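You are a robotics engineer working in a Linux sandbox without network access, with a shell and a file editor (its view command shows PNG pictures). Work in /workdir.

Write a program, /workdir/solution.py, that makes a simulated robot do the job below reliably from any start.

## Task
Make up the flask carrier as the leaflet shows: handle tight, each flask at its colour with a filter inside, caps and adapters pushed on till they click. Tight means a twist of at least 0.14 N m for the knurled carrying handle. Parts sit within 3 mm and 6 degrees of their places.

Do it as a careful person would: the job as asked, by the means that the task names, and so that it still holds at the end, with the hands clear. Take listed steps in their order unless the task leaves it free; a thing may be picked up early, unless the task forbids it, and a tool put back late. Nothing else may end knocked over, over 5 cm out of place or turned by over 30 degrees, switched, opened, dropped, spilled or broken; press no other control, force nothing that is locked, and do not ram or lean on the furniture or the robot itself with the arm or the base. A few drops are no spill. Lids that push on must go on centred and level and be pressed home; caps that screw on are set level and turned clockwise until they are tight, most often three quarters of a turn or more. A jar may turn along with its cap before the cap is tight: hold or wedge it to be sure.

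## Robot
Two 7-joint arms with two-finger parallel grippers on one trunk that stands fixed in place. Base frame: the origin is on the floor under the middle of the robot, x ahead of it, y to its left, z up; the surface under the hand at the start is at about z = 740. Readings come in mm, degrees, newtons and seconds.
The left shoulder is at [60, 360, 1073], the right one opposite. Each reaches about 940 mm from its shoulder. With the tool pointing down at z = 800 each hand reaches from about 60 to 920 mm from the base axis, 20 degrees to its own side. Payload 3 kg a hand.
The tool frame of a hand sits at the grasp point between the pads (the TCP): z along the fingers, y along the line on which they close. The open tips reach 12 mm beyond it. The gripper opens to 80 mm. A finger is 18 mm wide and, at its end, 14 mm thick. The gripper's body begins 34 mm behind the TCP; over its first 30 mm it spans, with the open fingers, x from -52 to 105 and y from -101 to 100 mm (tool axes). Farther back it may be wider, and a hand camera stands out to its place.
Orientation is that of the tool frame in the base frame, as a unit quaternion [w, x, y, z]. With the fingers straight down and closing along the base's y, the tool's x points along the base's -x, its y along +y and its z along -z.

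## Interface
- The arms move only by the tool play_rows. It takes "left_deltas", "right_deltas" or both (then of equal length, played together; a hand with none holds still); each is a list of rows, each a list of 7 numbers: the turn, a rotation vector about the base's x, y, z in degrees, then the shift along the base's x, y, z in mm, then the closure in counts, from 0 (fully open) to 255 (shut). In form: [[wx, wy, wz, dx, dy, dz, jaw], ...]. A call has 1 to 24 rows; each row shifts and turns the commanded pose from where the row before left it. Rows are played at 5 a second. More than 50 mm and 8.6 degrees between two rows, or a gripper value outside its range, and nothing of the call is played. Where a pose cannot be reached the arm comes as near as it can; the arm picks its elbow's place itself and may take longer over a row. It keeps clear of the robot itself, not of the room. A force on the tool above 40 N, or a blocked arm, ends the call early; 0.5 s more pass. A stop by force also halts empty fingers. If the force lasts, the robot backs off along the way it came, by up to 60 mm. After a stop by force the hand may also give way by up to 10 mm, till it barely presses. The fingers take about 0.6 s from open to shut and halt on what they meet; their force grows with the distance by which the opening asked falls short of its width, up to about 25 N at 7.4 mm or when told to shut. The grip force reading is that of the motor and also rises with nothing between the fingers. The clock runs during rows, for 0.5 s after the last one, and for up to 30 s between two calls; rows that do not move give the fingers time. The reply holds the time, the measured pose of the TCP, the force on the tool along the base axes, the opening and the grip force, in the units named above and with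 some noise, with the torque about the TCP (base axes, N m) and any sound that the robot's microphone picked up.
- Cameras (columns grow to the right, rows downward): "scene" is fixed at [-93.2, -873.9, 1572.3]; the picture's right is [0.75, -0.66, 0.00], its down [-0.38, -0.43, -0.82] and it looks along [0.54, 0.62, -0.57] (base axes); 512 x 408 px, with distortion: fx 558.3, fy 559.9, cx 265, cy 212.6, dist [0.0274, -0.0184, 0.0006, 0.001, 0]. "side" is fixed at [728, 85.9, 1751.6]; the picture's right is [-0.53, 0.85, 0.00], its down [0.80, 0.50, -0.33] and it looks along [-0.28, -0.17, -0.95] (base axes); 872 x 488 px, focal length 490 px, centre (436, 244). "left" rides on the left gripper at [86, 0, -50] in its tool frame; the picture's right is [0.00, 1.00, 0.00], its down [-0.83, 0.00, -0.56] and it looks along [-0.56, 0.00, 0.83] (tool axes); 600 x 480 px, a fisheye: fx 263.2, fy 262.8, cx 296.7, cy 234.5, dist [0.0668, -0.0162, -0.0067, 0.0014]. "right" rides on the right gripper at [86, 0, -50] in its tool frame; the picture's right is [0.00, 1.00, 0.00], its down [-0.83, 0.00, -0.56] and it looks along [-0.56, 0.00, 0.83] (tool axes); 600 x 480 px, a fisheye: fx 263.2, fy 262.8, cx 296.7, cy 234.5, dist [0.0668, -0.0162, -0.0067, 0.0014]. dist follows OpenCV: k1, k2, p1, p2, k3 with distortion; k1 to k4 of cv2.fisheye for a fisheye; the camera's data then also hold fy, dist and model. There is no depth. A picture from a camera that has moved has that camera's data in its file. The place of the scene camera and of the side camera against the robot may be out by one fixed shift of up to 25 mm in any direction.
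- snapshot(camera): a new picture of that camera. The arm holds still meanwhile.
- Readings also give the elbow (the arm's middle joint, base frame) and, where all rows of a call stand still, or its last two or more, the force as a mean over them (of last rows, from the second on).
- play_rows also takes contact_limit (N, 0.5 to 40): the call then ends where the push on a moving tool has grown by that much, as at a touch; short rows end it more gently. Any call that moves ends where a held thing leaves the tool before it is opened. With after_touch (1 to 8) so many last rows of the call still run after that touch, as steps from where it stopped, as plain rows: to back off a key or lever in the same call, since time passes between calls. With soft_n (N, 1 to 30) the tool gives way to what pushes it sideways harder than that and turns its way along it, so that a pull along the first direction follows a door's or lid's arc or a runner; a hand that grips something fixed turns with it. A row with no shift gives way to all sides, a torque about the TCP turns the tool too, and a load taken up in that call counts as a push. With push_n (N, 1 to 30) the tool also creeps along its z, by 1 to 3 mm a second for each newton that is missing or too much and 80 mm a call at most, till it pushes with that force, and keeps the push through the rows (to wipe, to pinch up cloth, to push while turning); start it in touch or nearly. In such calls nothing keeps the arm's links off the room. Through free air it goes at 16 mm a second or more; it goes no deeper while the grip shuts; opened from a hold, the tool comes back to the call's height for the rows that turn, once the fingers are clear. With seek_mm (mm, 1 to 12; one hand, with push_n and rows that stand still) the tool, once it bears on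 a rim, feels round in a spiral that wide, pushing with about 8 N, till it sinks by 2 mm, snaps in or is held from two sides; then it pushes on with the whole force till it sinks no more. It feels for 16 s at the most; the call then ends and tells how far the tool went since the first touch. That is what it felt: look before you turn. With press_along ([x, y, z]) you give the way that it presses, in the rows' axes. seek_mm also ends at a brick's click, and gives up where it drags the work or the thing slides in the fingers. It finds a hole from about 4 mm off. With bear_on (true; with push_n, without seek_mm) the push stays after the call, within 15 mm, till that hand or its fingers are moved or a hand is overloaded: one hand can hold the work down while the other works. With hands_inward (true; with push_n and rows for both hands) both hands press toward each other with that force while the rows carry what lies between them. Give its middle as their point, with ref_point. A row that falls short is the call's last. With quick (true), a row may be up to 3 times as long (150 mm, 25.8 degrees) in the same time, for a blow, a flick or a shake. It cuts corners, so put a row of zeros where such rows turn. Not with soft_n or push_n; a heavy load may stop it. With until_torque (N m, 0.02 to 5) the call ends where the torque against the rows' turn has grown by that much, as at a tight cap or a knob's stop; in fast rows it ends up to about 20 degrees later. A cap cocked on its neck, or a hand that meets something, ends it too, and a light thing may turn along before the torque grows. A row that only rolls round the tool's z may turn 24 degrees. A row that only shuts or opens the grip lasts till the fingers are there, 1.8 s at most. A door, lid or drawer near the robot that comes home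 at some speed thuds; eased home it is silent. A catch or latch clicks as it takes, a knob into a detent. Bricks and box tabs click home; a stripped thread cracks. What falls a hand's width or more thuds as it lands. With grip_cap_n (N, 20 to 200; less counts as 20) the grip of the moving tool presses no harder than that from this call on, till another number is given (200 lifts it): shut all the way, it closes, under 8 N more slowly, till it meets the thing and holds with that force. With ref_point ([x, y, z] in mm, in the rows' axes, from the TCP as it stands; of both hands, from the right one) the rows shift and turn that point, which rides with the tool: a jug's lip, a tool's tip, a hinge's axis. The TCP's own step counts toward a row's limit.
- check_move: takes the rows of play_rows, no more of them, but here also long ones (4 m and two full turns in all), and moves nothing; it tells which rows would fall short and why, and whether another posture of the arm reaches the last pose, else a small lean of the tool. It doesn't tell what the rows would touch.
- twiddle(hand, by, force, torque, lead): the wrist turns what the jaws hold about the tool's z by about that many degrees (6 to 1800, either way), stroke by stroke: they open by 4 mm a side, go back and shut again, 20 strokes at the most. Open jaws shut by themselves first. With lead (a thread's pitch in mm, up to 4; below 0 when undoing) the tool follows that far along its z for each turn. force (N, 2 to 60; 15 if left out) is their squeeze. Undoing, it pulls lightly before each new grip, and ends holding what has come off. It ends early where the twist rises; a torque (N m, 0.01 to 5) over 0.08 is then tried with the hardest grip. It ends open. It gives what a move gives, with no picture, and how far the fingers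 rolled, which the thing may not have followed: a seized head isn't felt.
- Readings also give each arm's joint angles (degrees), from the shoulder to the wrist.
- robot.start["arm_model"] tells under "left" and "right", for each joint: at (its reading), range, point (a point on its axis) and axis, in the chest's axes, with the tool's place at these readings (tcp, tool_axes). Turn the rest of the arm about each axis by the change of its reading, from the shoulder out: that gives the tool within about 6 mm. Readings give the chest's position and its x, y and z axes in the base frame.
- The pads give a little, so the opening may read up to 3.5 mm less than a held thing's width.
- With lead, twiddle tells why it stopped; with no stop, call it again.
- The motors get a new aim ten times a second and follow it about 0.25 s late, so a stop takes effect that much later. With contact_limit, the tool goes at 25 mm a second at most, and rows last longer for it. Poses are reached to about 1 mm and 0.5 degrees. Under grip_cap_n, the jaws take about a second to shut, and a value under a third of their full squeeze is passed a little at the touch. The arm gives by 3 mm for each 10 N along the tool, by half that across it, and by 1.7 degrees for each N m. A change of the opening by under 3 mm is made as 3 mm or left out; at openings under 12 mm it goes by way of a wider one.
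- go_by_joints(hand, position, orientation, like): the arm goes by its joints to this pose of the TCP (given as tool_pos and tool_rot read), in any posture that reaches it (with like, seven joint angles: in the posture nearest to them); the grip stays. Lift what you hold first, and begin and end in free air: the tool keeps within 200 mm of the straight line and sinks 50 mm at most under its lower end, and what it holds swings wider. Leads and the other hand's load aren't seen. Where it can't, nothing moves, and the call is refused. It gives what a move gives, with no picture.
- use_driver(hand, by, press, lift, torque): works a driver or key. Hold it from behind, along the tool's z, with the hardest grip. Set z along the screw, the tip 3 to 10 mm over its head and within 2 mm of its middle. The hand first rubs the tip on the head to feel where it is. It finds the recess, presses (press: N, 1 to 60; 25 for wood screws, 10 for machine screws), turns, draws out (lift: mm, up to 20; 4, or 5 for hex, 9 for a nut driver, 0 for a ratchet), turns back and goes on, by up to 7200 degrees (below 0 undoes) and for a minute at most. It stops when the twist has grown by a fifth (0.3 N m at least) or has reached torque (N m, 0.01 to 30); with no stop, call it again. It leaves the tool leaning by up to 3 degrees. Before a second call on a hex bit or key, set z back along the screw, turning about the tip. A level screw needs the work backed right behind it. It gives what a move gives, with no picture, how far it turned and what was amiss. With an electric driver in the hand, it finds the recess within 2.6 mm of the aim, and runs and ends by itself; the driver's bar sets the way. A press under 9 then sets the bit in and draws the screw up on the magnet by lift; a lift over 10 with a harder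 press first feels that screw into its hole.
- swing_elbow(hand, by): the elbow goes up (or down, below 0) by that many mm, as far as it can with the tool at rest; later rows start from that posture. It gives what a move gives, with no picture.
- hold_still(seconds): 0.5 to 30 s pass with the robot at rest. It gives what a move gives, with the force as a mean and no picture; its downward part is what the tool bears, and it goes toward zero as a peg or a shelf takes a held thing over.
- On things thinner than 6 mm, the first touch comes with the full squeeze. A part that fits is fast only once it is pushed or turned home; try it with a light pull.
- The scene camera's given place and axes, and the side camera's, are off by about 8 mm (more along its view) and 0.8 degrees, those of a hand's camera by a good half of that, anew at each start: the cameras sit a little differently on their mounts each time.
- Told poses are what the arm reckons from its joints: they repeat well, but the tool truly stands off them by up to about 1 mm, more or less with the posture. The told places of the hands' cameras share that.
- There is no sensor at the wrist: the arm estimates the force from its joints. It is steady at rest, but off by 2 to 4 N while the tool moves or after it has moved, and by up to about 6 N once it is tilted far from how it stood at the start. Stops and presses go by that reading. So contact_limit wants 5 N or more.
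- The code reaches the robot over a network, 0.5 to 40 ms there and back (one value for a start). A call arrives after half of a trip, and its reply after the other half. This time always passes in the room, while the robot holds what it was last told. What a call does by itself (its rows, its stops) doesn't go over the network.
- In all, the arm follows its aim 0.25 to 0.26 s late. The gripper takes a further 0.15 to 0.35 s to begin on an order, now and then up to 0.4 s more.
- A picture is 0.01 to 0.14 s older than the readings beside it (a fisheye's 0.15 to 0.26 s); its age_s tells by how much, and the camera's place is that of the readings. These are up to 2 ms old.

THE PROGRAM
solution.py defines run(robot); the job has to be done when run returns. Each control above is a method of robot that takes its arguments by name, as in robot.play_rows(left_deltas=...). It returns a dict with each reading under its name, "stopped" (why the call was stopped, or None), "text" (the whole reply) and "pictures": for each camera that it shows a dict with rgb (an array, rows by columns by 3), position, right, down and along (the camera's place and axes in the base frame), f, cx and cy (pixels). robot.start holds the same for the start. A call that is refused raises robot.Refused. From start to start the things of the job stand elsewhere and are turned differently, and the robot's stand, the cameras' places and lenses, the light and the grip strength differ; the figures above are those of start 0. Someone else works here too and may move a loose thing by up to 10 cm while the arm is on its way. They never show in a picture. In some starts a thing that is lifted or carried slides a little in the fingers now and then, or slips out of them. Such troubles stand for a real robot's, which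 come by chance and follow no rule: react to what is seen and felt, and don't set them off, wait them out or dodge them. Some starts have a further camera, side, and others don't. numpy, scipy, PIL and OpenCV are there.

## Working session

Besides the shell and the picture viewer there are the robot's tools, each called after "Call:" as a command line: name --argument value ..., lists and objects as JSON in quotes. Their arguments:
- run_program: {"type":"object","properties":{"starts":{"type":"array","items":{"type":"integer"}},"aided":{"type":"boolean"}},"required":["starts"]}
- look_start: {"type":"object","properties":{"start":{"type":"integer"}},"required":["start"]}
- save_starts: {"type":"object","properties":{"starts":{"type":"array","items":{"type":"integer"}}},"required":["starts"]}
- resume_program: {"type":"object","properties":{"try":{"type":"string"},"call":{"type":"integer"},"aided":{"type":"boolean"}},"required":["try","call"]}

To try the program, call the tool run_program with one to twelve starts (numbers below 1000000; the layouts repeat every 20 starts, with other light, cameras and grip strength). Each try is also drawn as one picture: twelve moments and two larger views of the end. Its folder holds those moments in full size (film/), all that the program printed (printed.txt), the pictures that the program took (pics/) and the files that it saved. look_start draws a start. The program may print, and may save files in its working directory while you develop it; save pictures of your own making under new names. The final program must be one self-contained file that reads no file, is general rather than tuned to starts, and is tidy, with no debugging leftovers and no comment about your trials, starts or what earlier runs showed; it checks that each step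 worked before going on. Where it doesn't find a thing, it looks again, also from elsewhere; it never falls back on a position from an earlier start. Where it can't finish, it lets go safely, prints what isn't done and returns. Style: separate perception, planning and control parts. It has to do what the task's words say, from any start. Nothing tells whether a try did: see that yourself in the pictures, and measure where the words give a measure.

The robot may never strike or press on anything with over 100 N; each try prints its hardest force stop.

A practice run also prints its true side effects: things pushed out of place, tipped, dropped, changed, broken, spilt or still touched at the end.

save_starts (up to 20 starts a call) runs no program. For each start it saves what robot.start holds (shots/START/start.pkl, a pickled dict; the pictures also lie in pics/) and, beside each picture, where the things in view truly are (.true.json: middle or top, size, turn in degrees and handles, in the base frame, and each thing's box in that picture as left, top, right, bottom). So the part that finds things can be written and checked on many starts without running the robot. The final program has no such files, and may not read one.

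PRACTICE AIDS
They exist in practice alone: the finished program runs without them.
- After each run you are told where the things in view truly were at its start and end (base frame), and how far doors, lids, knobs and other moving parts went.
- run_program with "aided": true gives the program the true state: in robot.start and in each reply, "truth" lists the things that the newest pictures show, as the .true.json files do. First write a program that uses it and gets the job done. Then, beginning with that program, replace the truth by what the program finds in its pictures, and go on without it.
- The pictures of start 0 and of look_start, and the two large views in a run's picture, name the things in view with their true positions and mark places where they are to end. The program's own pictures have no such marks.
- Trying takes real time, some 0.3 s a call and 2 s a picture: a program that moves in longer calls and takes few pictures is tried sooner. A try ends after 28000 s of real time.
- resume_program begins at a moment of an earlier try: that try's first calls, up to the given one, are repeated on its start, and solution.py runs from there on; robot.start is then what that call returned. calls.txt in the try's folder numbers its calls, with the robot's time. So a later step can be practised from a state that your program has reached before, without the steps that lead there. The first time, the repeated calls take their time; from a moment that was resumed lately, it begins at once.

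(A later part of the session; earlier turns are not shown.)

```bash
cd /workdir && cat src/b_models.py
```

```text
# ======================================================================================
# Models of the things and of the hand
# ======================================================================================

TABLE_Z = 740.0
SHEET = 6.0  # thickness of the mat and of the tray
COLOURS = ("red", "blue", "yellow", "green")
WELL_X = dict(zip(COLOURS, (-108.0, -48.0, 48.0, 108.0)))  # along the carrier


class Rod:
    """A cylinder from a to b. Rims says which of its ends show as edges."""

    def __init__(self, a, b, radius, finish=None, rims=(True, True)):
        self.a, self.b = (np.array(p, float) if np.ndim(p) else p * Z for p in (a, b))
        self.radius, self.finish, self.rims = radius, finish, rims
        self.axis, self.length = unit(self.b - self.a), np.linalg.norm(self.b - self.a)

    def creases(self, spacing):
        return [Ring(end, self.radius, self.axis).creases(spacing)[0]
                for end, shown in zip((self.a, self.b), self.rims) if shown]

    def outline(self, eye, spacing, streaks):
        """The two lines along which the sight from the eye grazes the wall."""
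        middle = spread(self.a, self.b, spacing)
        toward = eye - self.a - (eye - self.a) @ self.axis * self.axis
        cosine = self.radius / max(np.linalg.norm(toward), self.radius)
        front, side = unit(toward) * cosine, np.cross(self.axis, unit(toward)) * np.sqrt(1 - cosine ** 2)
        along = np.broadcast_to(self.axis, middle.shape)
        lines = [front - side, front + side]
        if streaks and self.finish == "polished":
            lines += [unit(unit(toward) + across * side) for across in (-0.6, 0, 0.6)]
        return [(middle + self.radius * line, along) for line in lines]

    def skin(self, spacing):
        out = spokes(self.axis, self.radius, spacing)
        wall = spread(self.a, self.b, spacing)[:, None] + self.radius * out
        ends = [end + r * spokes(self.axis, r, spacing) for end in (self.a, self.b)
                for r in np.arange(self.radius, 1, -spacing)]
        return np.vstack([wall.reshape(-1, 3)] + ends)

    def holds(self, points):
        along = (points - self.a) @ self.axis
        off_axis = np.linalg.norm(points - self.a - along[:, None] * self.axis, axis=1)
        return (along > 0) & (along < self.length) & (off_axis < self.radius)

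    def hides(self, eye, points, inset):
        """Whether the rod, made smaller by the inset, lies between the eye and each point."""
        ray, origin = points - eye, eye - self.a
        ray_z, origin_z = ray @ self.axis + 1e-9, origin @ self.axis
        a = np.sum(ray * ray, axis=1) - ray_z ** 2 + 1e-9
        b = ray @ origin - ray_z * origin_z
        square = b * b - a * (origin @ origin - origin_z ** 2 - (self.radius - inset) ** 2)
        root = np.sqrt(np.maximum(square, 0))
        ends = (inset - origin_z) / ray_z, (self.length - inset - origin_z) / ray_z
        enter = np.maximum(np.maximum((-b - root) / a, np.minimum(*ends)), 0)
        leave = np.minimum(np.minimum((-b + root) / a, np.maximum(*ends)), 1)
        return enter < leave


class Box:
    """A box along the axes of its thing. Of its edges, those round the top are looked for."""

    finish = None

    def __init__(self, xs, ys, zs):
        self.low, self.high = np.sort(np.array([xs, ys, zs], float), axis=1).T

    def creases(self, spacing):
        (x0, y0, _), (x1, y1, z) = self.low, self.high
        corners = np.array([[x0, y0, z], [x1, y0, z], [x1, y1, z], [x0, y1, z]])
        sides = [(spread(a, b, 2 * spacing), unit(b - a)) for a, b in zip(corners, np.roll(corners, -1, 0))]
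        return [(points, np.broadcast_to(along, points.shape)) for points, along in sides]

    def outline(self, eye, spacing, streaks):
        return []

    def skin(self, spacing):
        axes = [np.linspace(a, b, int((b - a) / spacing) + 2) for a, b in zip(self.low, self.high)]
        points = np.stack(np.meshgrid(*axes), -1).reshape(-1, 3)
        return points[((points == self.low) | (points == self.high)).any(axis=1)]

    def holds(self, points):
        return ((points > self.low) & (points < self.high)).all(axis=1)

    def hides(self, eye, points, inset):
        ray = points - eye + 1e-9
        first, second = (self.low + inset - eye) / ray, (self.high - inset - eye) / ray
        enter = np.maximum(np.minimum(first, second).max(axis=1), 0)
        return enter < np.minimum(np.maximum(first, second).min(axis=1), 1)


class Ring:
    """A circular edge on a surface: the rim of a hole or the border of a colour."""

    def __init__(self, centre, radius, axis=Z):
        self.centre = np.array(centre, float) if np.ndim(centre) else centre * Z
        self.radius, self.axis = radius, axis

    def creases(self, spacing):
        out = spokes(self.axis, self.radius, spacing)
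        return [(self.centre + self.radius * out, np.cross(self.axis, out))]


class Shape:
    """A rigid thing in its own frame: solids, rings on them, and marks of colour as (paint, points)."""

    def __init__(self, solids, rings=(), marks=(), spacing=3.0):
        self.solids, self.marks, self.spacing = solids, marks, spacing
        self.creases = [edge for item in (*solids, *rings) for edge in item.creases(spacing)]
        self.skin = np.vstack([s.skin(1.5 * spacing) for s in solids])
        self.middle = (self.skin.min(axis=0) + self.skin.max(axis=0)) / 2
        self.reach = np.linalg.norm(self.skin - self.middle, axis=1).max()

    def hides(self, eye, points, inset=0.3):
        hidden = np.zeros(len(points), bool)
        for solid in self.solids:
            if solid.finish != "glass":
                hidden |= solid.hides(eye, points, inset)
        return hidden

    def contour(self, eye, streaks=False):
        """Points on the edges that the eye sees, and the edges' directions there.

        Streaks adds the lines of light and dark that run along polished tubes.
        """
        edges = self.creases + [edge for s in self.solids for edge in s.outline(eye, self.spacing, streaks)]
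        points, directions = (np.vstack(column) for column in zip(*edges))
        seen = ~self.hides(eye, points)
        return points[seen], directions[seen]


def band(paint, radius, heights, x=0.0):
    """A mark of colour: circles of one radius at some heights."""
    return paint, np.vstack([(x, 0, z) + radius * spokes(Z, radius, 10.0) for z in heights])


def flask_shape(colour):
    return Shape([Rod(0, 48, 19.8, "glass", (False, False)), Rod(48, 73, 20),
                  Rod(73, 86, 19.8, "glass", (False, False)), Rod(93, 106, 15.5, "glass", (False, True))],
                 [Ring(106, 14)], [band(colour, 20, (54, 60, 66))])


KNEE, LEAN = 47 * Z, turn(X, -45) @ Z  # an adapter rises from its tip to the knee, then leans toward its y


def adapter_shape():
    path = [0 * Z, KNEE - 9 * Z, KNEE + 9 * LEAN, KNEE + 45.3 * LEAN]
    tube = [Rod(a, b, 6, "polished", (i == 0, False)) for i, (a, b) in enumerate(zip(path, path[1:]))]
    wall = np.vstack([spread(rod.a, rod.b, 7.0) + 6 * side for rod in tube for side in spokes(rod.axis, 6, 5.0)])
    return Shape(tube + [Rod(path[-1], KNEE + 48.5 * LEAN, 9.7, "polished")], marks=[("warm", wall)], spacing=2.5)


CARRIER = Shape([Box((-142, 142), (-33.2, 33.2), (0, 36))],
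                [Ring((x, 0, 36.3), r) for x in WELL_X.values() for r in (21.5, 26.5)] + [Ring(36, 5.2)],
                [band("pale " + colour, 24.5, [36.3], x) for colour, x in WELL_X.items()], spacing=4.0)
ADAPTER_HOLES = [np.array((x, y, SHEET)) for x in (11.0, 73.0) for y in (-42.0, 42.0)]  # their floors, on the tray
HANDLE_HOLE = np.array((112.0, 0.0, 12.0))
TRAY = Shape([Box((-133, 133), (-73.5, 73.5), (0, SHEET)), Box((-7, 127), (-60, 60), (SHEET, 26))],
             [Ring(hole + 20 * Z, 7) for hole in ADAPTER_HOLES], spacing=3.5)
MAT = Shape([Box((-134, 134), (-79, 79), (0, SHEET))],
            marks=[("mat", grid((-120, -70, SHEET), (120, 70, SHEET), 35.0))], spacing=4.0)
LEAFLET = Shape([Box((0, 297), (-210, 210), (-3, 0))], marks=[("warm", grid((15, -195, 0), (150, 195, 0), 26.0))],
                spacing=6.0)
HANDLE = Shape([Rod(0, 14, 3.8), Rod(14, 18, 7.8), Rod(18, 123, 4.8, None, (False, False)),
                Rod(123, 143.5, 12.8), Rod(125, 141.5, 14.5, None, (False, False))],
               marks=[band("black", 14.5, (128, 138)), band("black", 8, [143.5])])
FLASKS = {colour: flask_shape(colour) for colour in COLOURS}
FILTER = Shape([Rod(0, 7.5, 13, None, (False, False)), Rod(7.5, 15, 15)], [Ring(15, 11)],
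               [band("white", 13, [15]), band("white", 13, [7.5])], spacing=2.5)
CAP = Shape([Rod(0, 26.5, 23.6), Rod(26.5, 45.3, 11.6)], [Ring(45.3, 6.8)],
            [band("brown", 23.6, (8, 20)), band("brown", 18, [26.5]), band("brown", 11.6, [37])])
ADAPTER = adapter_shape()
FLANGE = Shape(ADAPTER.solids[-1:], spacing=1.5)
END_FOR_END = pose(KNEE) @ pose(R=turn(unit(LEAN - Z), 180)) @ pose(-KNEE)  # only the flange tells these two apart
HAND_BODY = [Box((-22, 22), (-102, 102), (-45, -34)), Box((-31, 31), (-102, 102), (-100, -45)),
             Box((-52, -30), (-20, 20), (-88, -44)), Box((25, 80), (-14, 14), (-102, -68)),
             Box((-48, 48), (-55, 55), (-260, -97))]
HAND_CAMERA = Box((72, 112), (-22, 22), (-90, -48))
HAND_CAMERA_AT = np.array([86.0, 0.0, -50.0])


def pad_edges(opening, half=8.85, back=-5.5, tip=9.2, thick=8.4):
    """Points on the crisp edges of the two black pads, and their directions, in the tool frame."""
    lines = np.array([[(half, 1, tip), (half, thick + 2, tip)], [(-half, 0, back), (-half, thick - 1, back)],
                      [(half, thick, back + 1), (half, thick, tip - 1)],
                      [(1 - half, thick, back), (half - 1, thick, back)]]) + opening / 2 * Y
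    lines = np.vstack([lines, lines * (1, -1, 1)])
    points = np.linspace(lines[:, 0], lines[:, 1], 10, axis=1)
    return points.reshape(-1, 3), np.repeat(unit(lines[:, 1] - lines[:, 0]), 10, axis=0)


def fingers(opening):
    """Both fingers as boxes in the tool frame."""
    steps = ((9, 0, 14, (-9, 12)), (10, 2, 20, (-20, -9)), (10.5, 6, 27, (-36, -20)))
    return [Box((-half, half), (side * (opening / 2 + inner), side * (opening / 2 + outer)), zs)
            for half, inner, outer, zs in steps for side in (-1, 1)]


def yaws(step, low=0, high=360):
    return [turn(Z, angle) for angle in np.arange(low, high, step)]


def lying(tilt, step):
    return [R @ turn(Y, tilt) for R in yaws(step)]


@dataclass(frozen=True, eq=False)
class Grip:
    """A way to pinch a part round one of its axes. Tilt 0 takes it from above, 90 from the side."""
    point: np.ndarray  # on that axis, between the pads
    axis: np.ndarray
    width: float
    tilt: float
    cost: float
    spins: tuple = tuple(range(0, 360, 15))  # round the axis; at 0 the fingers close along the part's x
    depth: float = 0.0  # how far beyond the TCP the point lies
    plays: tuple = (18, 12, 7)  # by how much the fingers may open wider than the part

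    def tools(self, T=np.eye(4)):
        """The tool's poses on a part at this pose. Where there are several spins, x is taken to point upward."""
        frame = T[:3, :3] @ swing(Z, self.axis)
        start = heading(frame[2] if abs(frame[2, 2]) < 0.998 else frame[0]) if len(self.spins) > 1 else 0.0
        turns = [frame @ turn(Z, start + spin + 90) @ turn(Y, -self.tilt) @ DOWN for spin in self.spins]
        return [pose(apply(T, self.point) - self.depth * R[:, 2], R) for R in turns]


@dataclass(frozen=True, eq=False)
class Press(Grip):
    """The shut fingertips, set from above on a lying part to slide it along the bench."""
    radius: float = 0.0  # of the part at the point

    def tools(self, T=np.eye(4)):
        return super().tools(pose(apply(T, self.point) - self.point + (self.radius + 1.5 + tip_drop(self.tilt)) * Z))


def tip_drop(tilt):
    """How far below the TCP the fingertips end."""
    return 12 * np.cos(np.radians(tilt)) + 9 * abs(np.sin(np.radians(tilt)))


def top_grips(floor, width, tilts, **options):
    """Grips from above whose fingertips end at the height of the floor."""
    return [Grip((floor + tip_drop(tilt)) * Z, Z, width, tilt, cost, **options) for tilt, cost in tilts.items()]


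def adapter_grips(floor, leans, spins=(0,)):
    """Grips on an adapter's upright end that lean away from its flange. With a tilt below 0 the camera is over the flange."""
    return [grip for spin in spins for lean, cost in leans.items()
            for grip in top_grips(floor, 12.0, {lean: cost}, spins=(spin,))
            + top_grips(floor, 12.0, {-lean: cost + 3}, spins=(spin + 180,))]


def side_grips(point, axis, width, cost, tilts=(90, 70, 110, -90, -70, -110), depths=(0, 4, 6, 7.5)):
    """Grips across an axis. With a tilt above 0 the hand's camera is on the side of the axis's start."""
    rolls = tuple(base + roll for base in (90, 270) for roll in range(-30, 31, 10))
    return [Grip(point, axis, width, tilt, cost + depth / 2 + abs(abs(tilt) - 90) / 8, rolls, depth)
            for tilt in tilts for depth in depths]


def presses(point, radius, cost):
    return [Press(point, Z, 0.0, tilt, cost + abs(tilt) / 10, tuple(range(0, 360, 20)), plays=(1,), radius=radius)
            for tilt in (0, 15, -15, 30, -30)]


@dataclass(frozen=True, eq=False)
class Kind:
    """A sort of part: how it looks and lies, how it may be held, and how it sits on the carrier."""
    name: str
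    shape: Shape
    sure: float  # the quality from which it counts as seen
    rests: list  # groups of orientations in which it lies as a rule, the likeliest first
    tumbles: list  # the orientations that it may have after a fall or a push
    seating_grips: list  # with these it can be put in its place
    passing_grips: list  # these leave room for the other hand to take it in a seating grip
    moving_grips: list  # with these it can only be moved into the open
    seat: float  # height of its origin over the bench when in place
    entry: float  # how far above that it first meets what takes it
    fastening: str  # "rests", "clicks" or "screws"
    spare: float = 0.0  # it is let go this far above its seat
    soft: bool = False  # it goes oval between the pads
    presses: list = ()  # with these it can be slid out of a place that is too narrow for a grip

    @property
    def grips(self):
        return self.seating_grips + self.passing_grips + self.moving_grips


LEANS = {0: 0.0, 12: 0.6, -12: 0.8, 25: 1.5, -25: 2.0, 35: 3.0, -35: 4.0, 45: 5.0, -45: 6.0}
UPRIGHT = [np.eye(3)]
ANY_TILT = [R for tilt in range(20, 170, 20) for R in lying(tilt, 18)] + [DOWN]
ANY_ROLL = [R @ turn(Y, tilt) @ roll @ turn(X, 22.5) for R in yaws(15, 0, 180) for tilt in range(54, 127, 18) for roll in yaws(30)]
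HANDLE_KIND = Kind("handle", HANDLE, 0.24, [lying(86, 6)], ANY_TILT, top_grips(120, 29.5, {0: 0.0}),
                   side_grips(85 * Z, Z, 9.5, 1) + side_grips(60 * Z, Z, 9.5, 2),
                   side_grips(132 * Z, Z, 29.5, 1), 22.0, 14.0, "screws",
                   presses=presses(90 * Z, 4.8, 0) + presses(55 * Z, 4.8, 1) + presses(132 * Z, 14.5, 1))
FLASK_KINDS = {colour: Kind(colour + " flask", shape, 0.22, [UPRIGHT, lying(90, 10)], ANY_TILT, top_grips(94, 30.5, LEANS),
                            side_grips(45 * Z, Z, 39.5, 1) + side_grips(25 * Z, Z, 39.5, 2),
                            side_grips(70 * Z, Z, 39.5, 1), 8.0, 28.0, "rests", 0.5)
               for colour, shape in FLASKS.items()}
FILTER_KIND = Kind("filter", FILTER, 0.38, [UPRIGHT, lying(90, 20)], ANY_TILT,
                   top_grips(5.5, 29.0, {0: 0.0, 12: 1.5, -12: 1.5, 25: 3.0, -25: 3.0, 45: 6.0, -45: 6.0})
                   + top_grips(9.0, 29.0, {0: 8.0, 25: 10.0}),
                   side_grips(9 * Z, Z, 29.0, 1) + [Grip(1 * Z, Z, 28.0, 180, 1.0)], [], 106.5, 7.5, "rests", 2.5)
CAP_KIND = Kind("cap", CAP, 0.25, [UPRIGHT, lying(90, 15)], ANY_TILT, top_grips(28, 23.0, LEANS),
                side_grips(12 * Z, Z, 47.0, 1), side_grips(37 * Z, Z, 23.0, 1), 100.0, 21.5, "clicks", soft=True)
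ADAPTER_KIND = Kind("adapter", ADAPTER, 0.22, [lying(90, 12) + lying(-90, 12)], ANY_ROLL,
                    adapter_grips(29, {25: 0.0, 15: 1.0, 35: 1.0, 45: 3.0}) + adapter_grips(38, {3: 4.0})
                    + adapter_grips(27, {20: 4.0, 35: 4.0}, (-30, 30)),
                    side_grips(12 * Z, Z, 12.0, 0, (90, 110)) + side_grips(6 * Z, Z, 12.0, 2, (90, 110)),
                    side_grips(28 * Z, Z, 12.0, 0) + side_grips(12 * Z, Z, 12.0, 2, (-90,))
                    + side_grips(KNEE + 18 * LEAN, LEAN, 12.0, 0) + side_grips(KNEE + 32 * LEAN, LEAN, 12.0, 1),
                    126.0, 20.0, "clicks",
                    presses=presses(KNEE + 2 * (LEAN - Z), 6.0, 0) + presses(25 * Z, 6.0, 2) + presses(KNEE + 22 * LEAN, 6.0, 2))


def toppled(shape, T, surface):
    """The pose at which a shape comes to rest from a given one. Surface gives the height of what is under some points."""
    for most in np.geomspace(14, 0.7, 14):
        points = apply(T, shape.skin)
        centre = points.mean(axis=0)
        levers = np.radians(points - centre)
        rises = np.column_stack([np.ones(len(points)), levers[:, 1], -levers[:, 0]])
        step = linprog([1, 0, 0], -rises, points[:, 2] - surface(points), bounds=[(None, None)] + [(-most, most)] * 2).x
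        T = pose(centre + step[0] * Z, turn((*step[1:], 0), 1.0)) @ pose(-centre) @ T
    return T


def resting_on(shape, R, place):
    """The pose at which a shape, turned as given, lies on a level surface with its middle over a place on it."""
    return pose(place - (R @ shape.middle) * (1, 1, 0) - (shape.skin @ R[2]).min() * Z, R)


@dataclass(eq=False)
class Thing:
    shape: Shape
    pose: np.ndarray
    kind: Kind = None
    in_hole: bool = False  # it stands in one of the holes of the tray's block

    @property
    def middle(self):
        return apply(self.pose, self.shape.middle)

    @property
    def skin(self):
        return apply(self.pose, self.shape.skin)

    @property
    def tilt(self):
        return angle_between(self.pose[:3, 2], Z)

    @property
    def sure(self):
        """The quality from which a loose part counts as seen; less is needed where it has but one way to stand."""
        return self.kind.sure * (0.6 if self.in_hole else 1.0)

    def holds(self, points):
        local = apply(inverse(self.pose), points)
        return np.any([solid.holds(local) for solid in self.shape.solids], axis=0)
```

```bash
cd /workdir && cat src/c_perception.py
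```

```text
# ======================================================================================
# Perception
# ======================================================================================

DIRECTIONS = 8  # edge directions that the coarse search tells apart
BENCH_TINT = np.array([0.905, 1.125, 0.97])  # its red, green and blue under white light
PAINTS = {  # hue, how far it may stray, and the saturation from doubtful to sure
    "red": (2, 12, 0.40, 0.55), "blue": (216, 16, 0.42, 0.56), "yellow": (49, 14, 0.35, 0.55),
    "green": (138, 25, 0.33, 0.46), "brown": (12, 14, 0.18, 0.32), "mat": (208, 14, 0.12, 0.24),
    "pale red": (3, 18, 0.08, 0.22), "pale blue": (217, 16, 0.08, 0.20), "pale yellow": (51, 16, 0.08, 0.20),
    "pale green": (130, 32, 0.05, 0.15)}


class Camera:
    """A hand's fisheye. Mount is how it truly sits, against the place that the robot tells; gains undo its colour cast."""

    def __init__(self, picture):
        self.focal = np.array([picture["f"], picture["fy"]])
        self.centre = np.array([picture["cx"], picture["cy"]])
        self.distortion = np.array(picture["dist"], float)
        self.size = picture["rgb"].shape[1::-1]
        self.mount, self.gains = np.eye(4), np.ones(3, np.float32)
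        width, height = self.size
        pixels = np.stack(np.meshgrid(np.arange(1.5, width, 4), np.arange(1.5, height, 4)), -1)
        flat = cv2.fisheye.undistortPoints(((pixels - self.centre) / self.focal).reshape(-1, 1, 2),
                                           np.eye(3), self.distortion).reshape(-1, 2)
        self.rays = unit(np.column_stack([flat, np.ones(len(flat))]))
        self.in_lens = np.linalg.norm(pixels - self.centre, axis=-1) < 0.485 * width

    def project(self, points):
        """Pixels of points given in the camera's own frame."""
        off_axis = np.hypot(points[..., 0], points[..., 1]) + 1e-9
        theta = np.minimum(np.arctan2(off_axis, points[..., 2]), 1.4)
        k, square = self.distortion, theta * theta
        scale = theta * (1 + square * (k[0] + square * (k[1] + square * (k[2] + square * k[3])))) / off_axis
        return points[..., :2] * scale[..., None] * self.focal + self.centre


class View:
    """One picture of a hand's camera, with the measures of edge and colour that are drawn from it."""

    def __init__(self, camera, picture, tool, opening):
        self.camera, self.tool, self.opening = camera, tool, opening
        axes = np.column_stack([picture["right"], picture["down"], picture["along"]])
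        self.told = pose(picture["position"], Rotation.from_matrix(axes).as_matrix())
        self.rgb = cv2.GaussianBlur(picture["rgb"].astype(np.float32), (0, 0), 0.8)
        self.tensor = self._edge_tensor()
        self.mask_hand()
        self._maps = {}

    def _edge_tensor(self):
        """Per pixel: xx, xy and yy of the colour gradient, and the least square that counts as an edge."""
        light = self.rgb.mean(axis=2, keepdims=True)
        channels = 2 * self.rgb - light
        gx, gy = (cv2.Scharr(channels, cv2.CV_32F, *order, scale=1 / 32) for order in ((1, 0), (0, 1)))
        floor = (0.5 + 0.016 * cv2.blur(light, (5, 5))) ** 2
        return np.dstack([(gx * gx).mean(axis=2), (gx * gy).mean(axis=2), (gy * gy).mean(axis=2), floor])

    def mask_hand(self):
        """Marks the pixels that show the room rather than the hand itself."""
        in_tool = inverse(self.tool) @ self.pose
        ends = apply(in_tool, 250 * self.camera.rays)
        boxes = HAND_BODY[:2] + fingers(self.opening)
        covered = np.any([box.hides(in_tool[:3, 3], ends, -1.0) for box in boxes], axis=0)
        free = self.camera.in_lens & ~covered.reshape(self.camera.in_lens.shape)
        free[[0, -1]] = free[:, [0, -1]] = False
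        self.free = cv2.resize(free.astype(np.uint8), self.camera.size, interpolation=cv2.INTER_NEAREST) > 0

    @property
    def pose(self):
        return self.told @ self.camera.mount

    @property
    def eye(self):
        return self.pose[:3, 3]

    def project(self, points):
        return self.camera.project(apply(inverse(self.pose), points))

    def index(self, pixels):
        """Where pixels lie in a flattened picture; those outside it go to its border."""
        width, height = self.camera.size
        whole = np.clip(pixels + 0.5, 0, (width - 1, height - 1)).astype(np.int32)
        return whole[..., 1] * width + whole[..., 0]

    def pixels_per_mm(self, points):
        return self.camera.focal[0] / np.linalg.norm(points.mean(axis=0) - self.eye)

    def hidden(self, points, others):
        """Whether points lie behind one of the other things."""
        hidden = np.zeros(len(points), bool)
        if len(points):
            sight, eye = points - self.eye, self.eye
            for other in others:
                toward = other.middle - eye
                nearest = np.clip(sight @ toward / np.sum(sight * sight, axis=1), 0, 1)[:, None] * sight
                if np.linalg.norm(nearest - toward, axis=1).min() < other.shape.reach:
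                    back = inverse(other.pose)
                    hidden |= other.shape.hides(apply(back, eye), apply(back, points), 0.5)
        return hidden

    def shows(self, points, others=()):
        """Whether points are in the picture and not behind the hand or one of the other things."""
        return self.free.ravel()[self.index(self.project(points))] & ~self.hidden(points, others)

    def normals(self, points, directions):
        along = unit(self.project(points + 0.5 * directions) - self.project(points - 0.5 * directions))
        return np.column_stack([-along[:, 1], along[:, 0]])

    def edge_maps(self):
        """For each direction of the normal, how clearly an edge lies at or next to each pixel."""
        if "edges" not in self._maps:
            angles = np.arange(DIRECTIONS) * np.pi / DIRECTIONS
            layers = [edge_strength(self.tensor, np.float32(np.cos(a)), np.float32(np.sin(a)))[1] for a in angles]
            self._maps["edges"] = np.array([cv2.GaussianBlur(layer, (0, 0), 1.0).ravel() for layer in layers], np.float16)
        return self._maps["edges"]

    def paint_map(self, paint):
        """How well (0 to 1) each pixel matches a paint."""
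        if paint not in self._maps:
            rgb = self.rgb * self.camera.gains
            hue, saturation, value = cv2.split(cv2.cvtColor(rgb, cv2.COLOR_RGB2HSV))
            if paint == "black":
                match = ramp(value / np.median(value[self.free]), 0.67, 0.45)
            elif paint == "white":
                match = ramp(saturation, 0.28, 0.17)
            elif paint == "warm":  # steel and paper, against the cool colours of the bench and the block
                match = ramp(3 * rgb[..., 0] / (rgb.sum(axis=2) + 1), 0.93, 0.985)
            else:
                middle, stray, doubtful, sure = PAINTS[paint]
                match = ramp(np.abs(wrap(hue - middle)) / stray, 1.25, 0.75) * ramp(saturation, doubtful, sure)
            self._maps[paint] = match.ravel().astype(np.float16)
        return self._maps[paint]

    def edge_layers(self, points, directions):
        normals = self.normals(points, directions)
        return np.round(heading(normals) * DIRECTIONS / 180).astype(int) % DIRECTIONS

    def edge_peaks(self, pixels, normals, reach):
        """The edges that cross each normal within reach: their offsets in pixels and their strengths."""
        steps = np.arange(-reach - 1, reach + 2)
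        spots = (pixels[:, None] + steps[:, None] * normals[:, None]).astype(np.float32)
        tensor = cv2.remap(self.tensor, spots, None, cv2.INTER_LINEAR, borderMode=cv2.BORDER_REPLICATE)
        across, strength = edge_strength(tensor, normals[:, :1], normals[:, 1:])
        size = np.sqrt(across)
        before, here, after = size[:, :-2], size[:, 1:-1], size[:, 2:]
        peak = (here > before) & (here >= after)
        offsets = steps[1:-1] + peak * (after - before) / (2 * np.maximum(2 * here - before - after, 1e-6))
        return offsets, peak * strength[:, 1:-1] * np.sqrt(here / (size.max(axis=1, keepdims=True) + 1e-6))


def ramp(value, zero, one):
    return np.clip((value - zero) / (one - zero), 0, 1)


def edge_strength(tensor, nx, ny):
    """The squared gradient along a normal, and how clearly (0 to 1) that is an edge of this direction."""
    xx, xy, yy, floor = np.moveaxis(tensor, -1, 0)
    across = np.maximum(xx * nx * nx + 2 * xy * nx * ny + yy * ny * ny, 0)
    return across, across / (across + 4 * (xx + yy - across) + floor)


def edge_equations(view, points, directions, blur):
    """Matches model edges to the picture's edges within about blur pixels.

    Gives a function that tells how far each point crosses its edge for a small shift and turn in a given
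    frame, how far it has to go, and the weight of that match.
    """
    pixels, normals = view.project(points), view.normals(points, directions)
    offsets, strengths = view.edge_peaks(pixels, normals, int(np.ceil(2.5 * blur)) + 1)
    votes = strengths ** 2 * np.exp(-0.5 * (offsets / blur) ** 2)
    total = votes.sum(axis=1)
    error = (votes * offsets).sum(axis=1) / (total + 1e-9)
    per_mm = np.sum((view.project(points[:, None] + 0.05 * np.eye(3)) - pixels[:, None]) * normals[:, None], 2) / 0.05

    def slopes(frame):
        per_degree = np.radians(np.cross(points - frame[:3, 3], per_mm))
        return np.hstack([per_mm @ frame[:3, :3], per_degree @ frame[:3, :3]])

    return slopes, error, total / (total + 0.1) / (1 + blur ** 2)


def visible_contour(view, shape, T, others=()):
    points, directions = shape.contour(apply(inverse(T), view.eye))
    points, directions = apply(T, points), directions @ T[:3, :3].T
    shown = view.shows(points, others)
    return points[shown], directions[shown]


def visible_marks(view, shape, T, others=()):
    """The shape's marks of colour, with only the points that the camera sees."""
    eye = apply(inverse(T), view.eye)
    marks = [(paint, apply(T, points[~shape.hides(eye, points, 0.05)])) for paint, points in shape.marks]
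    return [(paint, points[view.shows(points, others)]) for paint, points in marks]


def likeness(edge, colour):
    return edge * (0.25 + 0.75 * colour)


def quality(shape, T, views, others=()):
    """How well (0 to 1) the pictures show the shape at this pose."""
    edges, colours = [np.zeros(0)], []
    for view in views:
        points, directions = visible_contour(view, shape, T, others)
        if len(points) < 8:
            continue
        within = max(1.2, 0.8 * view.pixels_per_mm(points))
        offsets, strengths = view.edge_peaks(view.project(points), view.normals(points, directions), int(2 * within) + 1)
        edges.append((strengths * np.exp(-0.5 * (offsets / within) ** 2)).max(axis=1))
        for paint, spots in visible_marks(view, shape, T, others):
            colours.extend(view.paint_map(paint)[view.index(view.project(spots))])
    edges = np.concatenate(edges)
    enough = 0.35 * min(len(views), 3) * len(shape.contour(apply(inverse(T), views[0].eye))[0])
    return likeness(edges.sum() / max(len(edges), enough), np.mean(colours, dtype=float) if colours else 1.0)


class Probes:
    """Points on a shape at which the pictures are sampled to rate, roughly but fast, many poses near one pose."""

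    def __init__(self, shape, T, views, count, others=()):
        self.sets, self.count, self.painted = [], count, bool(shape.marks)
        for view in views:
            points, directions = shape.contour(apply(inverse(T), view.eye), streaks=True)
            points, directions = apply(T, points), directions @ T[:3, :3].T
            chosen = self._pick(view, points, count, others)
            self.sets.append((0, view, points[chosen], view.edge_layers(points[chosen], directions[chosen])))
            for paint, spots in shape.marks:
                spots = apply(T, spots[~shape.hides(apply(inverse(T), view.eye), spots, 0.05)])
                self.sets.append((1, view, spots[self._pick(view, spots, count // 3 // len(shape.marks) + 1, others)], paint))

    @staticmethod
    def _pick(view, points, count, others):
        chosen = np.unique(np.linspace(0, len(points) - 1, min(count, len(points))).astype(int))
        return chosen[~view.hidden(points[chosen], others)]

    def rate(self, move):
        """Ratings of a batch of poses; move takes points at the first pose to where they lie at each of them."""
        sums, counts = [0.0, 0.0], [0.3 * self.count, 0.1]
        for row, view, points, what in self.sets:
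            index = view.index(view.project(move(points)))
            values = view.paint_map(what)[index] if row else view.edge_maps()[what, index]
            free = view.free.ravel()[index]
            sums[row] += (values * free).sum(axis=1, dtype=np.float32)
            counts[row] += free.sum(axis=1)
        return likeness(sums[0] / counts[0], sums[1] / counts[1] if self.painted else 1.0)


def explore(shape, guess, views, slack, frame, others):
    """The best-rated step away from a guess, by drawing ever tighter batches of random steps."""
    random = np.random.default_rng(0)
    probes, origin, axes = Probes(shape, guess, views, 90, others), frame[:3, 3], frame[:3, :3]
    middle, scatter = np.zeros(6), np.diag(np.square(slack))
    for _ in range(6):
        steps = random.multivariate_normal(middle, scatter, 250)
        turns = Rotation.from_rotvec(steps[:, 3:] @ axes.T, degrees=True).as_matrix().transpose(0, 2, 1)
        ratings = probes.rate(lambda points: (points - origin) @ turns + (origin + steps[:, :3] @ axes.T)[:, None])
        best = steps[np.argsort(0.002 * np.sum(np.square(steps / slack), axis=1) - ratings)[:15]]
        middle, scatter = best.mean(axis=0), 0.8 * np.cov(best.T) + 0.2 * scatter
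    return middle


def fit(shape, guess, views, slack, frame=None, others=(), rough=False):
    """The pose near a guess at which the shape's edges lie best on those of the pictures.

    Slack is how far the guess may be off in shift and turn, along the axes of the frame and about its origin.
    A rough guess is first improved by a random search.
    """
    frame = pose(apply(guess, shape.middle)) if frame is None else frame
    prior = np.diag(1 / np.square(slack))
    step = explore(shape, guess, views, slack, frame, others) if rough else np.zeros(6)
    for within in np.geomspace(1.5 if rough else 2.2, 0.5, 7):
        T = frame @ twist(step) @ inverse(frame) @ guess
        matrix, vector = prior.copy(), -prior @ step
        for view in views:
            points, directions = visible_contour(view, shape, T, others)
            if len(points) < 8:
                continue
            slopes, error, weight = edge_equations(view, points, directions, max(0.8, within * view.pixels_per_mm(points)))
            slopes = slopes(shifted(frame, frame[:3, :3] @ step[:3]))
            weight *= min(0.3, 30 / len(points))  # errors along an edge are not independent
            matrix += slopes.T @ (weight[:, None] * slopes)
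            vector += slopes.T @ (weight * error)
        step += 1.3 * np.linalg.solve(matrix, vector)
    return frame @ twist(step) @ inverse(frame) @ guess


def nearest_views(views, point, count):
    """So many views, of those that have a point in the picture the nearest first."""
    return sorted(views, key=lambda view: (not view.shows(point[None])[0], np.linalg.norm(view.eye - point)))[:count]


def candidates(shape, turns, places, views, sights):
    """Yields poses of a shape that is turned in one of the given ways and rests on one of the places, the likeliest first.

    Each stretch of the places is rated in so many sights, the nearest of the views.
    """
    tile_of = np.unique((places[:, :2] - places[:, :2].min(axis=0)) // 130, axis=0, return_inverse=True)[1]
    found = []
    for tile, R in itertools.product(np.unique(tile_of), turns):
        here = places[tile_of == tile] - Z * ((shape.skin - shape.middle) @ R[2]).min()
        centre = here.mean(axis=0)
        for count, keep in ((14, max(100, len(here) // 12)), (60, 40)):
            probes = Probes(shape, pose(centre - R @ shape.middle, R), nearest_views(views, centre, sights), count)
            ratings = probes.rate(lambda points: points + (here - centre)[:, None])
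            best = np.argsort(-ratings)[:keep]
            here, ratings = here[best], ratings[best]
        found += [(rating, place, R) for rating, place in zip(ratings, here)]
    kept = np.empty((0, 2, 3))
    for _, place, R in sorted(found, key=lambda entry: -entry[0])[:1500]:
        T = pose(place - R @ shape.middle, R)
        ends = apply(T, shape.skin[[0, -1]])
        if (np.linalg.norm(kept - ends, axis=2).max(axis=1) > 14).all():
            kept = np.vstack([kept, [ends]])
            yield T


def balance_colours(view):
    """Finds a camera's colour cast from a view of the bench."""
    points = grid((380, -400, TABLE_Z), (780, 400, TABLE_Z), 12.0)
    colours = view.rgb.reshape(-1, 3)[view.index(view.project(points[view.shows(points)]))] + 1
    tint = np.median(colours / colours.mean(axis=1, keepdims=True), axis=0)
    view.camera.gains = np.clip(BENCH_TINT / tint, 0.85, 1.15).astype(np.float32)


def find_pads(camera, views):
    """A first guess of how a camera sits on its hand: the shift that brings the pads onto their edges."""
    shifts = grid([-16] * 3, [16] * 3, 1.5)
    score = -0.5 * np.sum(shifts ** 2, axis=1) / 80 ** 2
    for view in views:
        pads, along = pad_edges(view.opening)
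        pads, along = apply(view.tool, pads[::2]), along[::2] @ view.tool[:3, :3].T
        pixels = camera.project(apply(inverse(view.told), pads) - shifts[:, None])
        score += view.edge_maps()[view.edge_layers(pads, along), view.index(pixels)].mean(axis=1) / len(views)
    camera.mount = pose(shifts[np.argmax(score)])
    for view in views:
        view.mask_hand()


def calibrate(camera, views, carrier):
    """Finds how a camera sits on its hand, from its own pads and from the carrier in several views.

    Gives the carrier's pose, which is found along with it.
    """
    prior = np.diag(1 / np.square([5.0] * 3 + [0.5] * 3 + [20.0] * 3))
    frame, flat = pose(carrier[:3, 3]), np.eye(6)[:, [0, 1, 5]]
    total, T = np.concatenate([camera.mount[:3, 3], rotation_vector(camera.mount[:3, :3]), [0, 0, 0]]), carrier
    for blur in np.geomspace(4, 0.8, 16):
        matrix, vector = prior.copy(), -prior @ total
        for view in views:
            pads, along = pad_edges(view.opening)
            sights = [(*visible_contour(view, CARRIER, T), flat, blur),
                      (apply(view.tool, pads), along @ view.tool[:3, :3].T, 0 * flat, min(blur, 2.0))]
            for points, directions, moved, within in sights:
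                if len(points) < 8:
                    continue
                slopes, error, weight = edge_equations(view, points, directions, within)
                slopes = np.hstack([-slopes(view.pose), slopes(frame) @ moved])
                matrix += slopes.T @ (weight[:, None] * slopes)
                vector += slopes.T @ (weight * error)
        total += np.linalg.solve(matrix, vector)
        camera.mount = twist(total[:6])
        T = frame @ twist(flat @ total[6:]) @ inverse(frame) @ carrier
    return T
```

```bash
cd /workdir && cat src/d_scene.py; cat rp.py
```

```text
FLAT = (4, 4, 0.01, 0.01, 0.01, 2)  # slack of a thing that can only slide and turn on the bench
PLAIN = 1.4  # a lying part is plainly seen once its quality is so many times that which counts as seen
BENCH = np.array([[250.0, -580.0], [930.0, 470.0]])  # where the things of the job may be


def round_about(point, reach):
    """The part of the bench within reach of a point, as its two corners."""
    return np.clip([point[:2] - reach, point[:2] + reach], *BENCH)


def right_way_round(T, views, others):
    """Of an adapter's pose and the same turned end for end, the one whose flange is where the pictures show it."""
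    def merit(U):
        flange = fit(FLANGE, U, views, np.ones(6), pose(apply(U, FLANGE.middle)), others)
        return quality(ADAPTER, U, views, others) + quality(FLANGE, flange, views, others)
    return max((T, fit(ADAPTER, T @ END_FOR_END, views, (1.5, 1.5, 1, 3, 3, 3), others=others, rough=True)), key=merit)


def best_of(trials, favours=itertools.repeat(1.0)):
    """The best of some fits, each a quality and a pose. A favour makes a likelier fit count for more."""
    return max(zip(trials, favours), key=lambda entry: entry[0][0] * entry[1])[0]


class Scene:
    """What is known of the bench: the carrier with what is seated on it, the loose parts, and the rest."""

    def __init__(self):
        self.carrier = self.tray = self.mat = self.leaflet = None
        self.loose = []
        self.phantoms = []  # places where a part was expected and a close look showed none
        self.seated = {}  # by (kind, colour of the well); the handle's colour is None

    def things(self, *without):
        everything = [self.carrier, self.tray, self.mat, self.leaflet, *self.loose, *self.seated.values()]
        return [thing for thing in everything if thing is not None and thing not in without]

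    def loose_of(self, kind):
        return [thing for thing in self.loose if thing.kind is kind]

    def stack(self, colour):
        """What is seated in one well, from the bottom up."""
        return [thing for (_, well), thing in self.seated.items() if well == colour]

    def support(self, kind, colour):
        """The thing that takes a part."""
        if kind is ADAPTER_KIND:
            return self.seated[CAP_KIND, colour]
        return self.seated[FLASK_KINDS[colour], colour] if kind in (FILTER_KIND, CAP_KIND) else self.carrier

    def goal(self, kind, colour):
        """Where a part belongs. Adapters lean away from the carrier's labels."""
        T, support = self.carrier.pose @ pose((WELL_X.get(colour, 0.0), 0, kind.seat)), self.support(kind, colour)
        if support is not self.carrier:
            T[:2, 3] = apply(support.pose, support.shape.solids[-1].b)[:2]
        return T

    def bench(self):
        """Two corners of the stretch round the fixtures that is sure to be bench, well back from its edges."""
        fixtures = np.vstack([thing.skin for thing in (self.carrier, self.tray, self.mat) if thing])[:, :2]
        return np.array([fixtures.min(axis=0) + (10, -150), fixtures.max(axis=0) + (100, 0)])

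    def overhang(self, points):
        """How far some points reach beyond that stretch."""
        low, high = self.bench()
        return max(0.0, (low - points[:, :2]).max(), (points[:, :2] - high).max())

    def surface(self, points, inset=2.0):
        """The height of what is under each point: the bench, or a top of the mat, the tray or the carrier."""
        heights = np.full(len(points), TABLE_Z)
        for thing in filter(None, (self.mat, self.tray, self.carrier)):
            local = apply(inverse(thing.pose), points)
            for box in thing.shape.solids:
                inside = (local[:, :2] > box.low[:2] + inset) & (local[:, :2] < box.high[:2] - inset)
                over = inside.all(axis=1) & (local[:, 2] > box.high[2] - SHEET - 4)
                heights[over] = np.maximum(heights[over], TABLE_Z + box.high[2])
        return heights

    def resting_places(self, corners, spacing):
        """A grid of points on the bench, the mat, the tray and the carrier."""
        places = grid((*corners[0], TABLE_Z + 100), (*corners[1], TABLE_Z + 100), spacing)
        places[:, 2] = self.surface(places, 0.0)
        return places

    def find_fixture(self, shape, turns, corners, views, sure):
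        """The carrier, the tray, the mat or the leaflet, or None."""
        places = grid((*corners[0], TABLE_Z), (*corners[1], TABLE_Z), 6.0 if shape in (CARRIER, LEAFLET) else 4.0)
        poses = [fit(shape, T, views, FLAT, rough=True) for T in itertools.islice(candidates(shape, turns, places, views[:2], 2), 4)]
        best = max(poses, key=lambda T: quality(shape, T, views))
        return Thing(shape, best) if quality(shape, best, views) >= sure else None

    def move_carrier(self, T):
        change = T @ inverse(self.carrier.pose)
        for thing in (self.carrier, *self.seated.values()):
            thing.pose = rigid(change @ thing.pose)

    def find_carrier(self, views, corners, turns):
        found = self.find_fixture(CARRIER, turns, corners, views, 0.33)
        if found and self.carrier:
            self.move_carrier(found.pose)
        self.carrier = self.carrier or found
        return found is not None

    def confirm_carrier(self, view, held=()):
        """Corrects the carrier's pose by a new view. False if it is not there."""
        others = self.things(self.carrier) + list(held)
        T = fit(CARRIER, self.carrier.pose, [view], (1.5, 1.5, 0.01, 0.01, 0.01, 0.5), others=others)
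        if quality(CARRIER, T, [view], others) < 0.2:
            return False
        self.move_carrier(T)
        return True

    def _standing_in_holes(self, kind):
        """Yields guesses at parts of this kind that stand in the block's holes."""
        if kind is HANDLE_KIND:
            guesses = [pose(HANDLE_HOLE)]
        else:
            guesses = [pose(hole - X, turn(Y, 4) @ turn(Z, -90)) for hole in ADAPTER_HOLES if kind is ADAPTER_KIND]
        for guess in guesses if self.tray else ():
            yield Thing(kind.shape, self.tray.pose @ guess, kind, in_hole=True)

    def _refit(self, thing, guess, views, slack, rough=True):
        """Fits a loose part to some views, from a guess at its pose. Gives the quality and the pose."""
        others, frame, views = self.things(thing), None, nearest_views(views, thing.middle, 5)
        if thing.in_hole:
            slack, frame = (0.7, 0.7, 0.3, 1, 1, 4 if thing.kind is ADAPTER_KIND else 0.01), pose(guess[:3, 3])
        T = fit(thing.shape, guess, views, slack, frame, others, rough)
        if thing.kind is ADAPTER_KIND and not thing.in_hole:
            T = right_way_round(T, views, others)
        return quality(thing.shape, T, views, others), T

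    def _tumbled(self, thing, views):
        """The quality and the pose of a part that is about where it seemed to be, but turned in any way."""
        tops = self.resting_places(round_about(thing.middle, 24), 4.0)
        places = np.unique(np.vstack([tops, tops * (1, 1, 0) + TABLE_Z * Z]), axis=0)
        guesses = itertools.islice(candidates(thing.shape, thing.kind.tumbles, places, views, 3), 6)
        return best_of(self._refit(thing, guess, views, (3, 3, 4, 9, 9, 9)) for guess in guesses)

    def _lying_about(self, kind, turns, views, corners):
        """Yields guesses at parts of this kind that rest somewhere in one of the given ways, the likeliest first."""
        places = self.resting_places(corners, 2.5 if turns is UPRIGHT else 4.0)
        if self.leaflet:
            local = apply(inverse(self.leaflet.pose), places)
            places = places[(np.abs(local[:, 1]) > 230) | (local[:, 2] > 22)]
        for T in candidates(kind.shape, turns, places, views, 3) if len(places) else ():
            yield Thing(kind.shape, T, kind)

    def _clashes(self, thing, share):
        """Whether a part would be the twin of one that is known, or have more than a share of it inside another thing."""
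        twins = [other for other in self.loose_of(thing.kind) if np.linalg.norm(other.middle - thing.middle) < 16]
        solid = [other for other in self.things(thing, self.mat) if not (thing.in_hole and other is self.tray)]
        return bool(twins) or any(other.holds(thing.skin + 3 * Z * (other.kind is None)).mean() > share for other in solid)

    def discover(self, kind, views, corners, total, rigour=1.0):
        """Adds loose parts of a kind, as some views show them, till there are so many. Less rigour admits fainter ones."""
        doubtful, tried = [], []

        def lacking():
            return len(self.loose_of(kind)) < total

        def admit(merit, thing, least):
            least += 0.2 * sum(np.linalg.norm(thing.middle - place) < 12 for place in self.phantoms)
            if lacking() and merit >= least * thing.sure and not self._clashes(thing, 0.15):
                self.loose.append(thing)
            elif merit >= 0.4 * thing.sure and not thing.in_hole:
                doubtful.append((merit, thing))

        for turns in [None] + kind.rests:
            tilt = {FILTER_KIND: 12, CAP_KIND: 6}.get(kind, 0.3) if turns is UPRIGHT else 10
            slack = (2.5, 2.5, 3, tilt, tilt, 0.01 if turns is UPRIGHT else 6)
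            guesses = self._lying_about(kind, turns, views, corners) if turns else self._standing_in_holes(kind)
            guesses = (guess for guess in guesses if not self._clashes(guess, 0.3))
            for _ in range(3):
                found = []
                for thing in itertools.islice(guesses, 7 if lacking() else 0):
                    merit, thing.pose = self._refit(thing, thing.pose, views, slack)
                    found.append((merit, thing))
                for merit, thing in sorted(found, key=lambda entry: -entry[0]):
                    admit(merit, thing, rigour if thing.in_hole else 1.0 if turns is UPRIGHT else PLAIN)
        for merit, thing in sorted(doubtful, key=lambda entry: -entry[0]):
            fresh = len(tried) < 4 and all(np.linalg.norm(thing.middle - place) > 20 for place in tried)
            if lacking() and fresh and not self._clashes(thing, 0.3):
                tried.append(thing.middle)
                merit, thing.pose = best_of([(merit, thing.pose), self._tumbled(thing, views)], (1.2, 1.0))
                admit(merit, thing, rigour)

    def confirm(self, thing, views):
        """Corrects a loose part's pose by close views. False if it is no longer there."""
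        spin = 0.01 if thing.kind is not ADAPTER_KIND and thing.tilt < 45 else 3
        tilt = 0.2 if thing.kind in FLASK_KINDS.values() and thing.tilt < 10 else 2.0 * len(views)
        loosely = (0.8 * len(views) ** 2, tilt, tilt, spin)
        trials = [self._refit(thing, thing.pose, views, (1.5, 1.5, *loosely), rough=False),
                  self._refit(thing, thing.pose, views, (7, 7, *loosely))]
        merit, T = best_of(trials, (1.15, 1.0))
        if thing.tilt > 10:
            if merit < PLAIN * thing.sure and len(views) > 1:
                merit, T = best_of([(merit, T), self._tumbled(thing, views)], (1.15, 1.0))
            at_rest = self._refit(thing, toppled(thing.shape, T, self.surface), views, (3, 3, 0.3, 0.4, 0.4, spin))
            merit, T = best_of([(merit, T), at_rest], (1.0, 1.15))
        if merit < 0.8 * thing.sure:
            self.phantoms.append(thing.middle)
            return False
        thing.pose = T
        return True

    def confirm_held(self, thing, grip, *views):
        """Corrects the pose of a part that may have slid, swung or rolled between the pads. The first view is its hand's."""
        others, hand, trials = self.things(thing), views[0].tool, []
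        narrowed = views[0].opening / grip.width if thing.kind.soft else 1.0
        squash = hand @ np.diag([1, narrowed, 1, 1]) @ inverse(hand)
        axis = thing.pose[:3, :3] @ grip.axis
        across = unit(np.cross(hand[:3, 1], axis))
        frame = pose(apply(thing.pose, grip.point), np.column_stack([across, np.cross(axis, across), axis]))
        roll = 4.0 if thing.kind is ADAPTER_KIND else 0.01
        for slack in ((0.3, 0.2, 0.3, 0.3, 0.6, roll), (3, 0.3, 5, 1, 8, 2 * roll), (6, 0.3, 9, 1, 16, 3 * roll)):
            T = fit(thing.shape, squash @ thing.pose, views, slack, frame, others, rough=slack[0] > 1)
            trials.append((quality(thing.shape, T, views, others), T))
        merit, T = best_of(trials, (1.2, 1.0, 0.9))
        thing.pose = rigid(inverse(squash) @ T)
        return merit

    def confirm_support(self, thing, view, held):
        """Corrects by a view where a seated part stands in the play of its well."""
        others = self.things(thing) + [held]
        T = fit(thing.shape, thing.pose, [view], (1.2, 1.2, 0.2, 0.2, 0.2, 0.01), others=others)
        if quality(thing.shape, T, [view], others) >= 0.7 * thing.kind.sure:
            thing.pose = T

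    def confirm_seated(self, thing, views):
        """Measures how a part sits that has just been put in its place. False if it is not there."""
        others, trials = self.things(thing), []
        roll = 6.0 if thing.kind is ADAPTER_KIND else 0.01
        for slack in ((1, 1, 0.6, 0.6, 0.6, roll), (1.5, 1.5, 4, 6, 6, 2 * roll)):
            T = fit(thing.shape, thing.pose, views, slack, pose(thing.pose[:3, 3]), others, rough=slack[2] > 1)
            trials.append((quality(thing.shape, T, views, others), T))
        merit, T = best_of(trials, (1.25, 1.0))
        if merit >= 0.7 * thing.kind.sure:
            thing.pose = T
        return merit >= 0.7 * thing.kind.sure

    def flaw(self, thing, colour):
        """What is wrong with how a seated part sits, or None."""
        off = inverse(self.goal(thing.kind, colour)) @ thing.pose
        if abs(off[2, 3]) > 2.7:
            return f"it sits {off[2, 3]:.0f} mm too high"
        if thing.tilt > 4:
            return f"it leans by {thing.tilt:.0f} degrees"
        if thing.kind is ADAPTER_KIND and abs(heading(off[:3, 0])) > 2.5:
            return f"it is turned by {heading(off[:3, 0]):.0f} degrees"
        return None


"""offline helpers: R=Run('013'); R.view(n); R.job(i); python rp.py 013 -> replay"""
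import sys, glob, pickle, os
import dbg
from dbg import *
from dv import crop, whole, ortho, mosaic, label
import dv
for _n in ('visible_contour',): setattr(dv,_n,getattr(dbg,_n))
np.set_printoptions(precision=1,suppress=True,linewidth=170)
from builtins import print
class Refused(Exception): pass
class Run:
    def __init__(s,name):
        s.dir=sorted(glob.glob(f'/workdir/runs/{name}*'))[0]; d=pickle.load(open(s.dir+'/log.pkl','rb')); vars(s).update(d)
        for h in SIDES: s.start['pictures'][h]['rgb']=s.start_rgb[h]
        s.snaps=[s.base+i+1 for i,e in enumerate(s.log) if e[0]=='snapshot']
        files=[f for f in sorted(glob.glob(s.dir+'/pics/*.png'),key=lambda f:int(os.path.basename(f).split('_')[0])) if not os.path.basename(f).startswith('000')]
        s.files=dict(zip(s.snaps,files[-len(s.snaps):])); s.Refused=Refused; s.i=0
        s.cams={h:Camera(s.start['pictures'][h]) for h in SIDES}
        if s.states:
            for h,a in dbg._loads(s.states[-1][2])['arms'].items(): s.cams[h].mount=a['mount']; s.cams[h].gains=a.get('gains',s.cams[h].gains)
            if 'gains' not in a and not s.base:
                for h in SIDES: balance_colours(s.view(next(n for n in s.snaps if s.entry(n)[1]['camera']==h)))
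    def entry(s,n): return s.log[n-1-s.base]
    def reply(s,n):
        name,k,r=s.entry(n)
        if isinstance(r,str): raise Refused(r)
        if name=='snapshot':
            c=k['camera']; r=dict(r,pictures={c:dict(r['pictures'][c],rgb=cv2.imread(s.files[n])[:,:,::-1].copy())})
        return r
    def readings(s,n):
        while n>s.base and (s.entry(n)[0] in ('snapshot','check_move') or isinstance(s.entry(n)[2],str)): n-=1
        return s.entry(n)[2] if n>s.base else s.start
    def tool(s,n,h):
        r=s.readings(n); return pose(r[h+'_tool_pos'],Rotation.from_quat(np.roll(r[h+'_tool_rot'],-1)).as_matrix())
    def view(s,n):
        h=s.entry(n)[1]['camera']; r=s.reply(n); p=r['pictures'][h]
        v=View(s.cams[h],p,s.tool(n,h),s.readings(n)[h+'_gripper_width']); v.raw=p['rgb']; v.name=n; v.truth=r.get('truth'); v.hand=h; return v
    def job(s,i):
        j=Job(s); dbg._restore(j,s.states[i][2]); s.i=s.states[i][0]-s.base; j.link.readings=s.readings(s.states[i][0]); return j
    def __getattr__(s,name):
        if name.startswith('_'): raise AttributeError(name)
        def f(**k):
            s.i+=1; n=s.base+s.i
            if s.i>len(s.log) or s.entry(n)[0]!=name: raise SystemExit(f'diverged at {n}: {name}')
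            return s.reply(n)
        return f
    def replay(s,i=None):
        dbg._G['offline']=True
        if i is not None:
            dbg.RESUME=(os.path.basename(s.dir),i); s.i=s.states[i][0]-s.base; s.start={**s.start,**{k:v for k,v in s.readings(s.states[i][0]).items() if k!='pictures'}}
        dbg.run(s)
if __name__=='__main__':
    Run(sys.argv[1]).replay(int(sys.argv[2]) if len(sys.argv)>2 else None)
```

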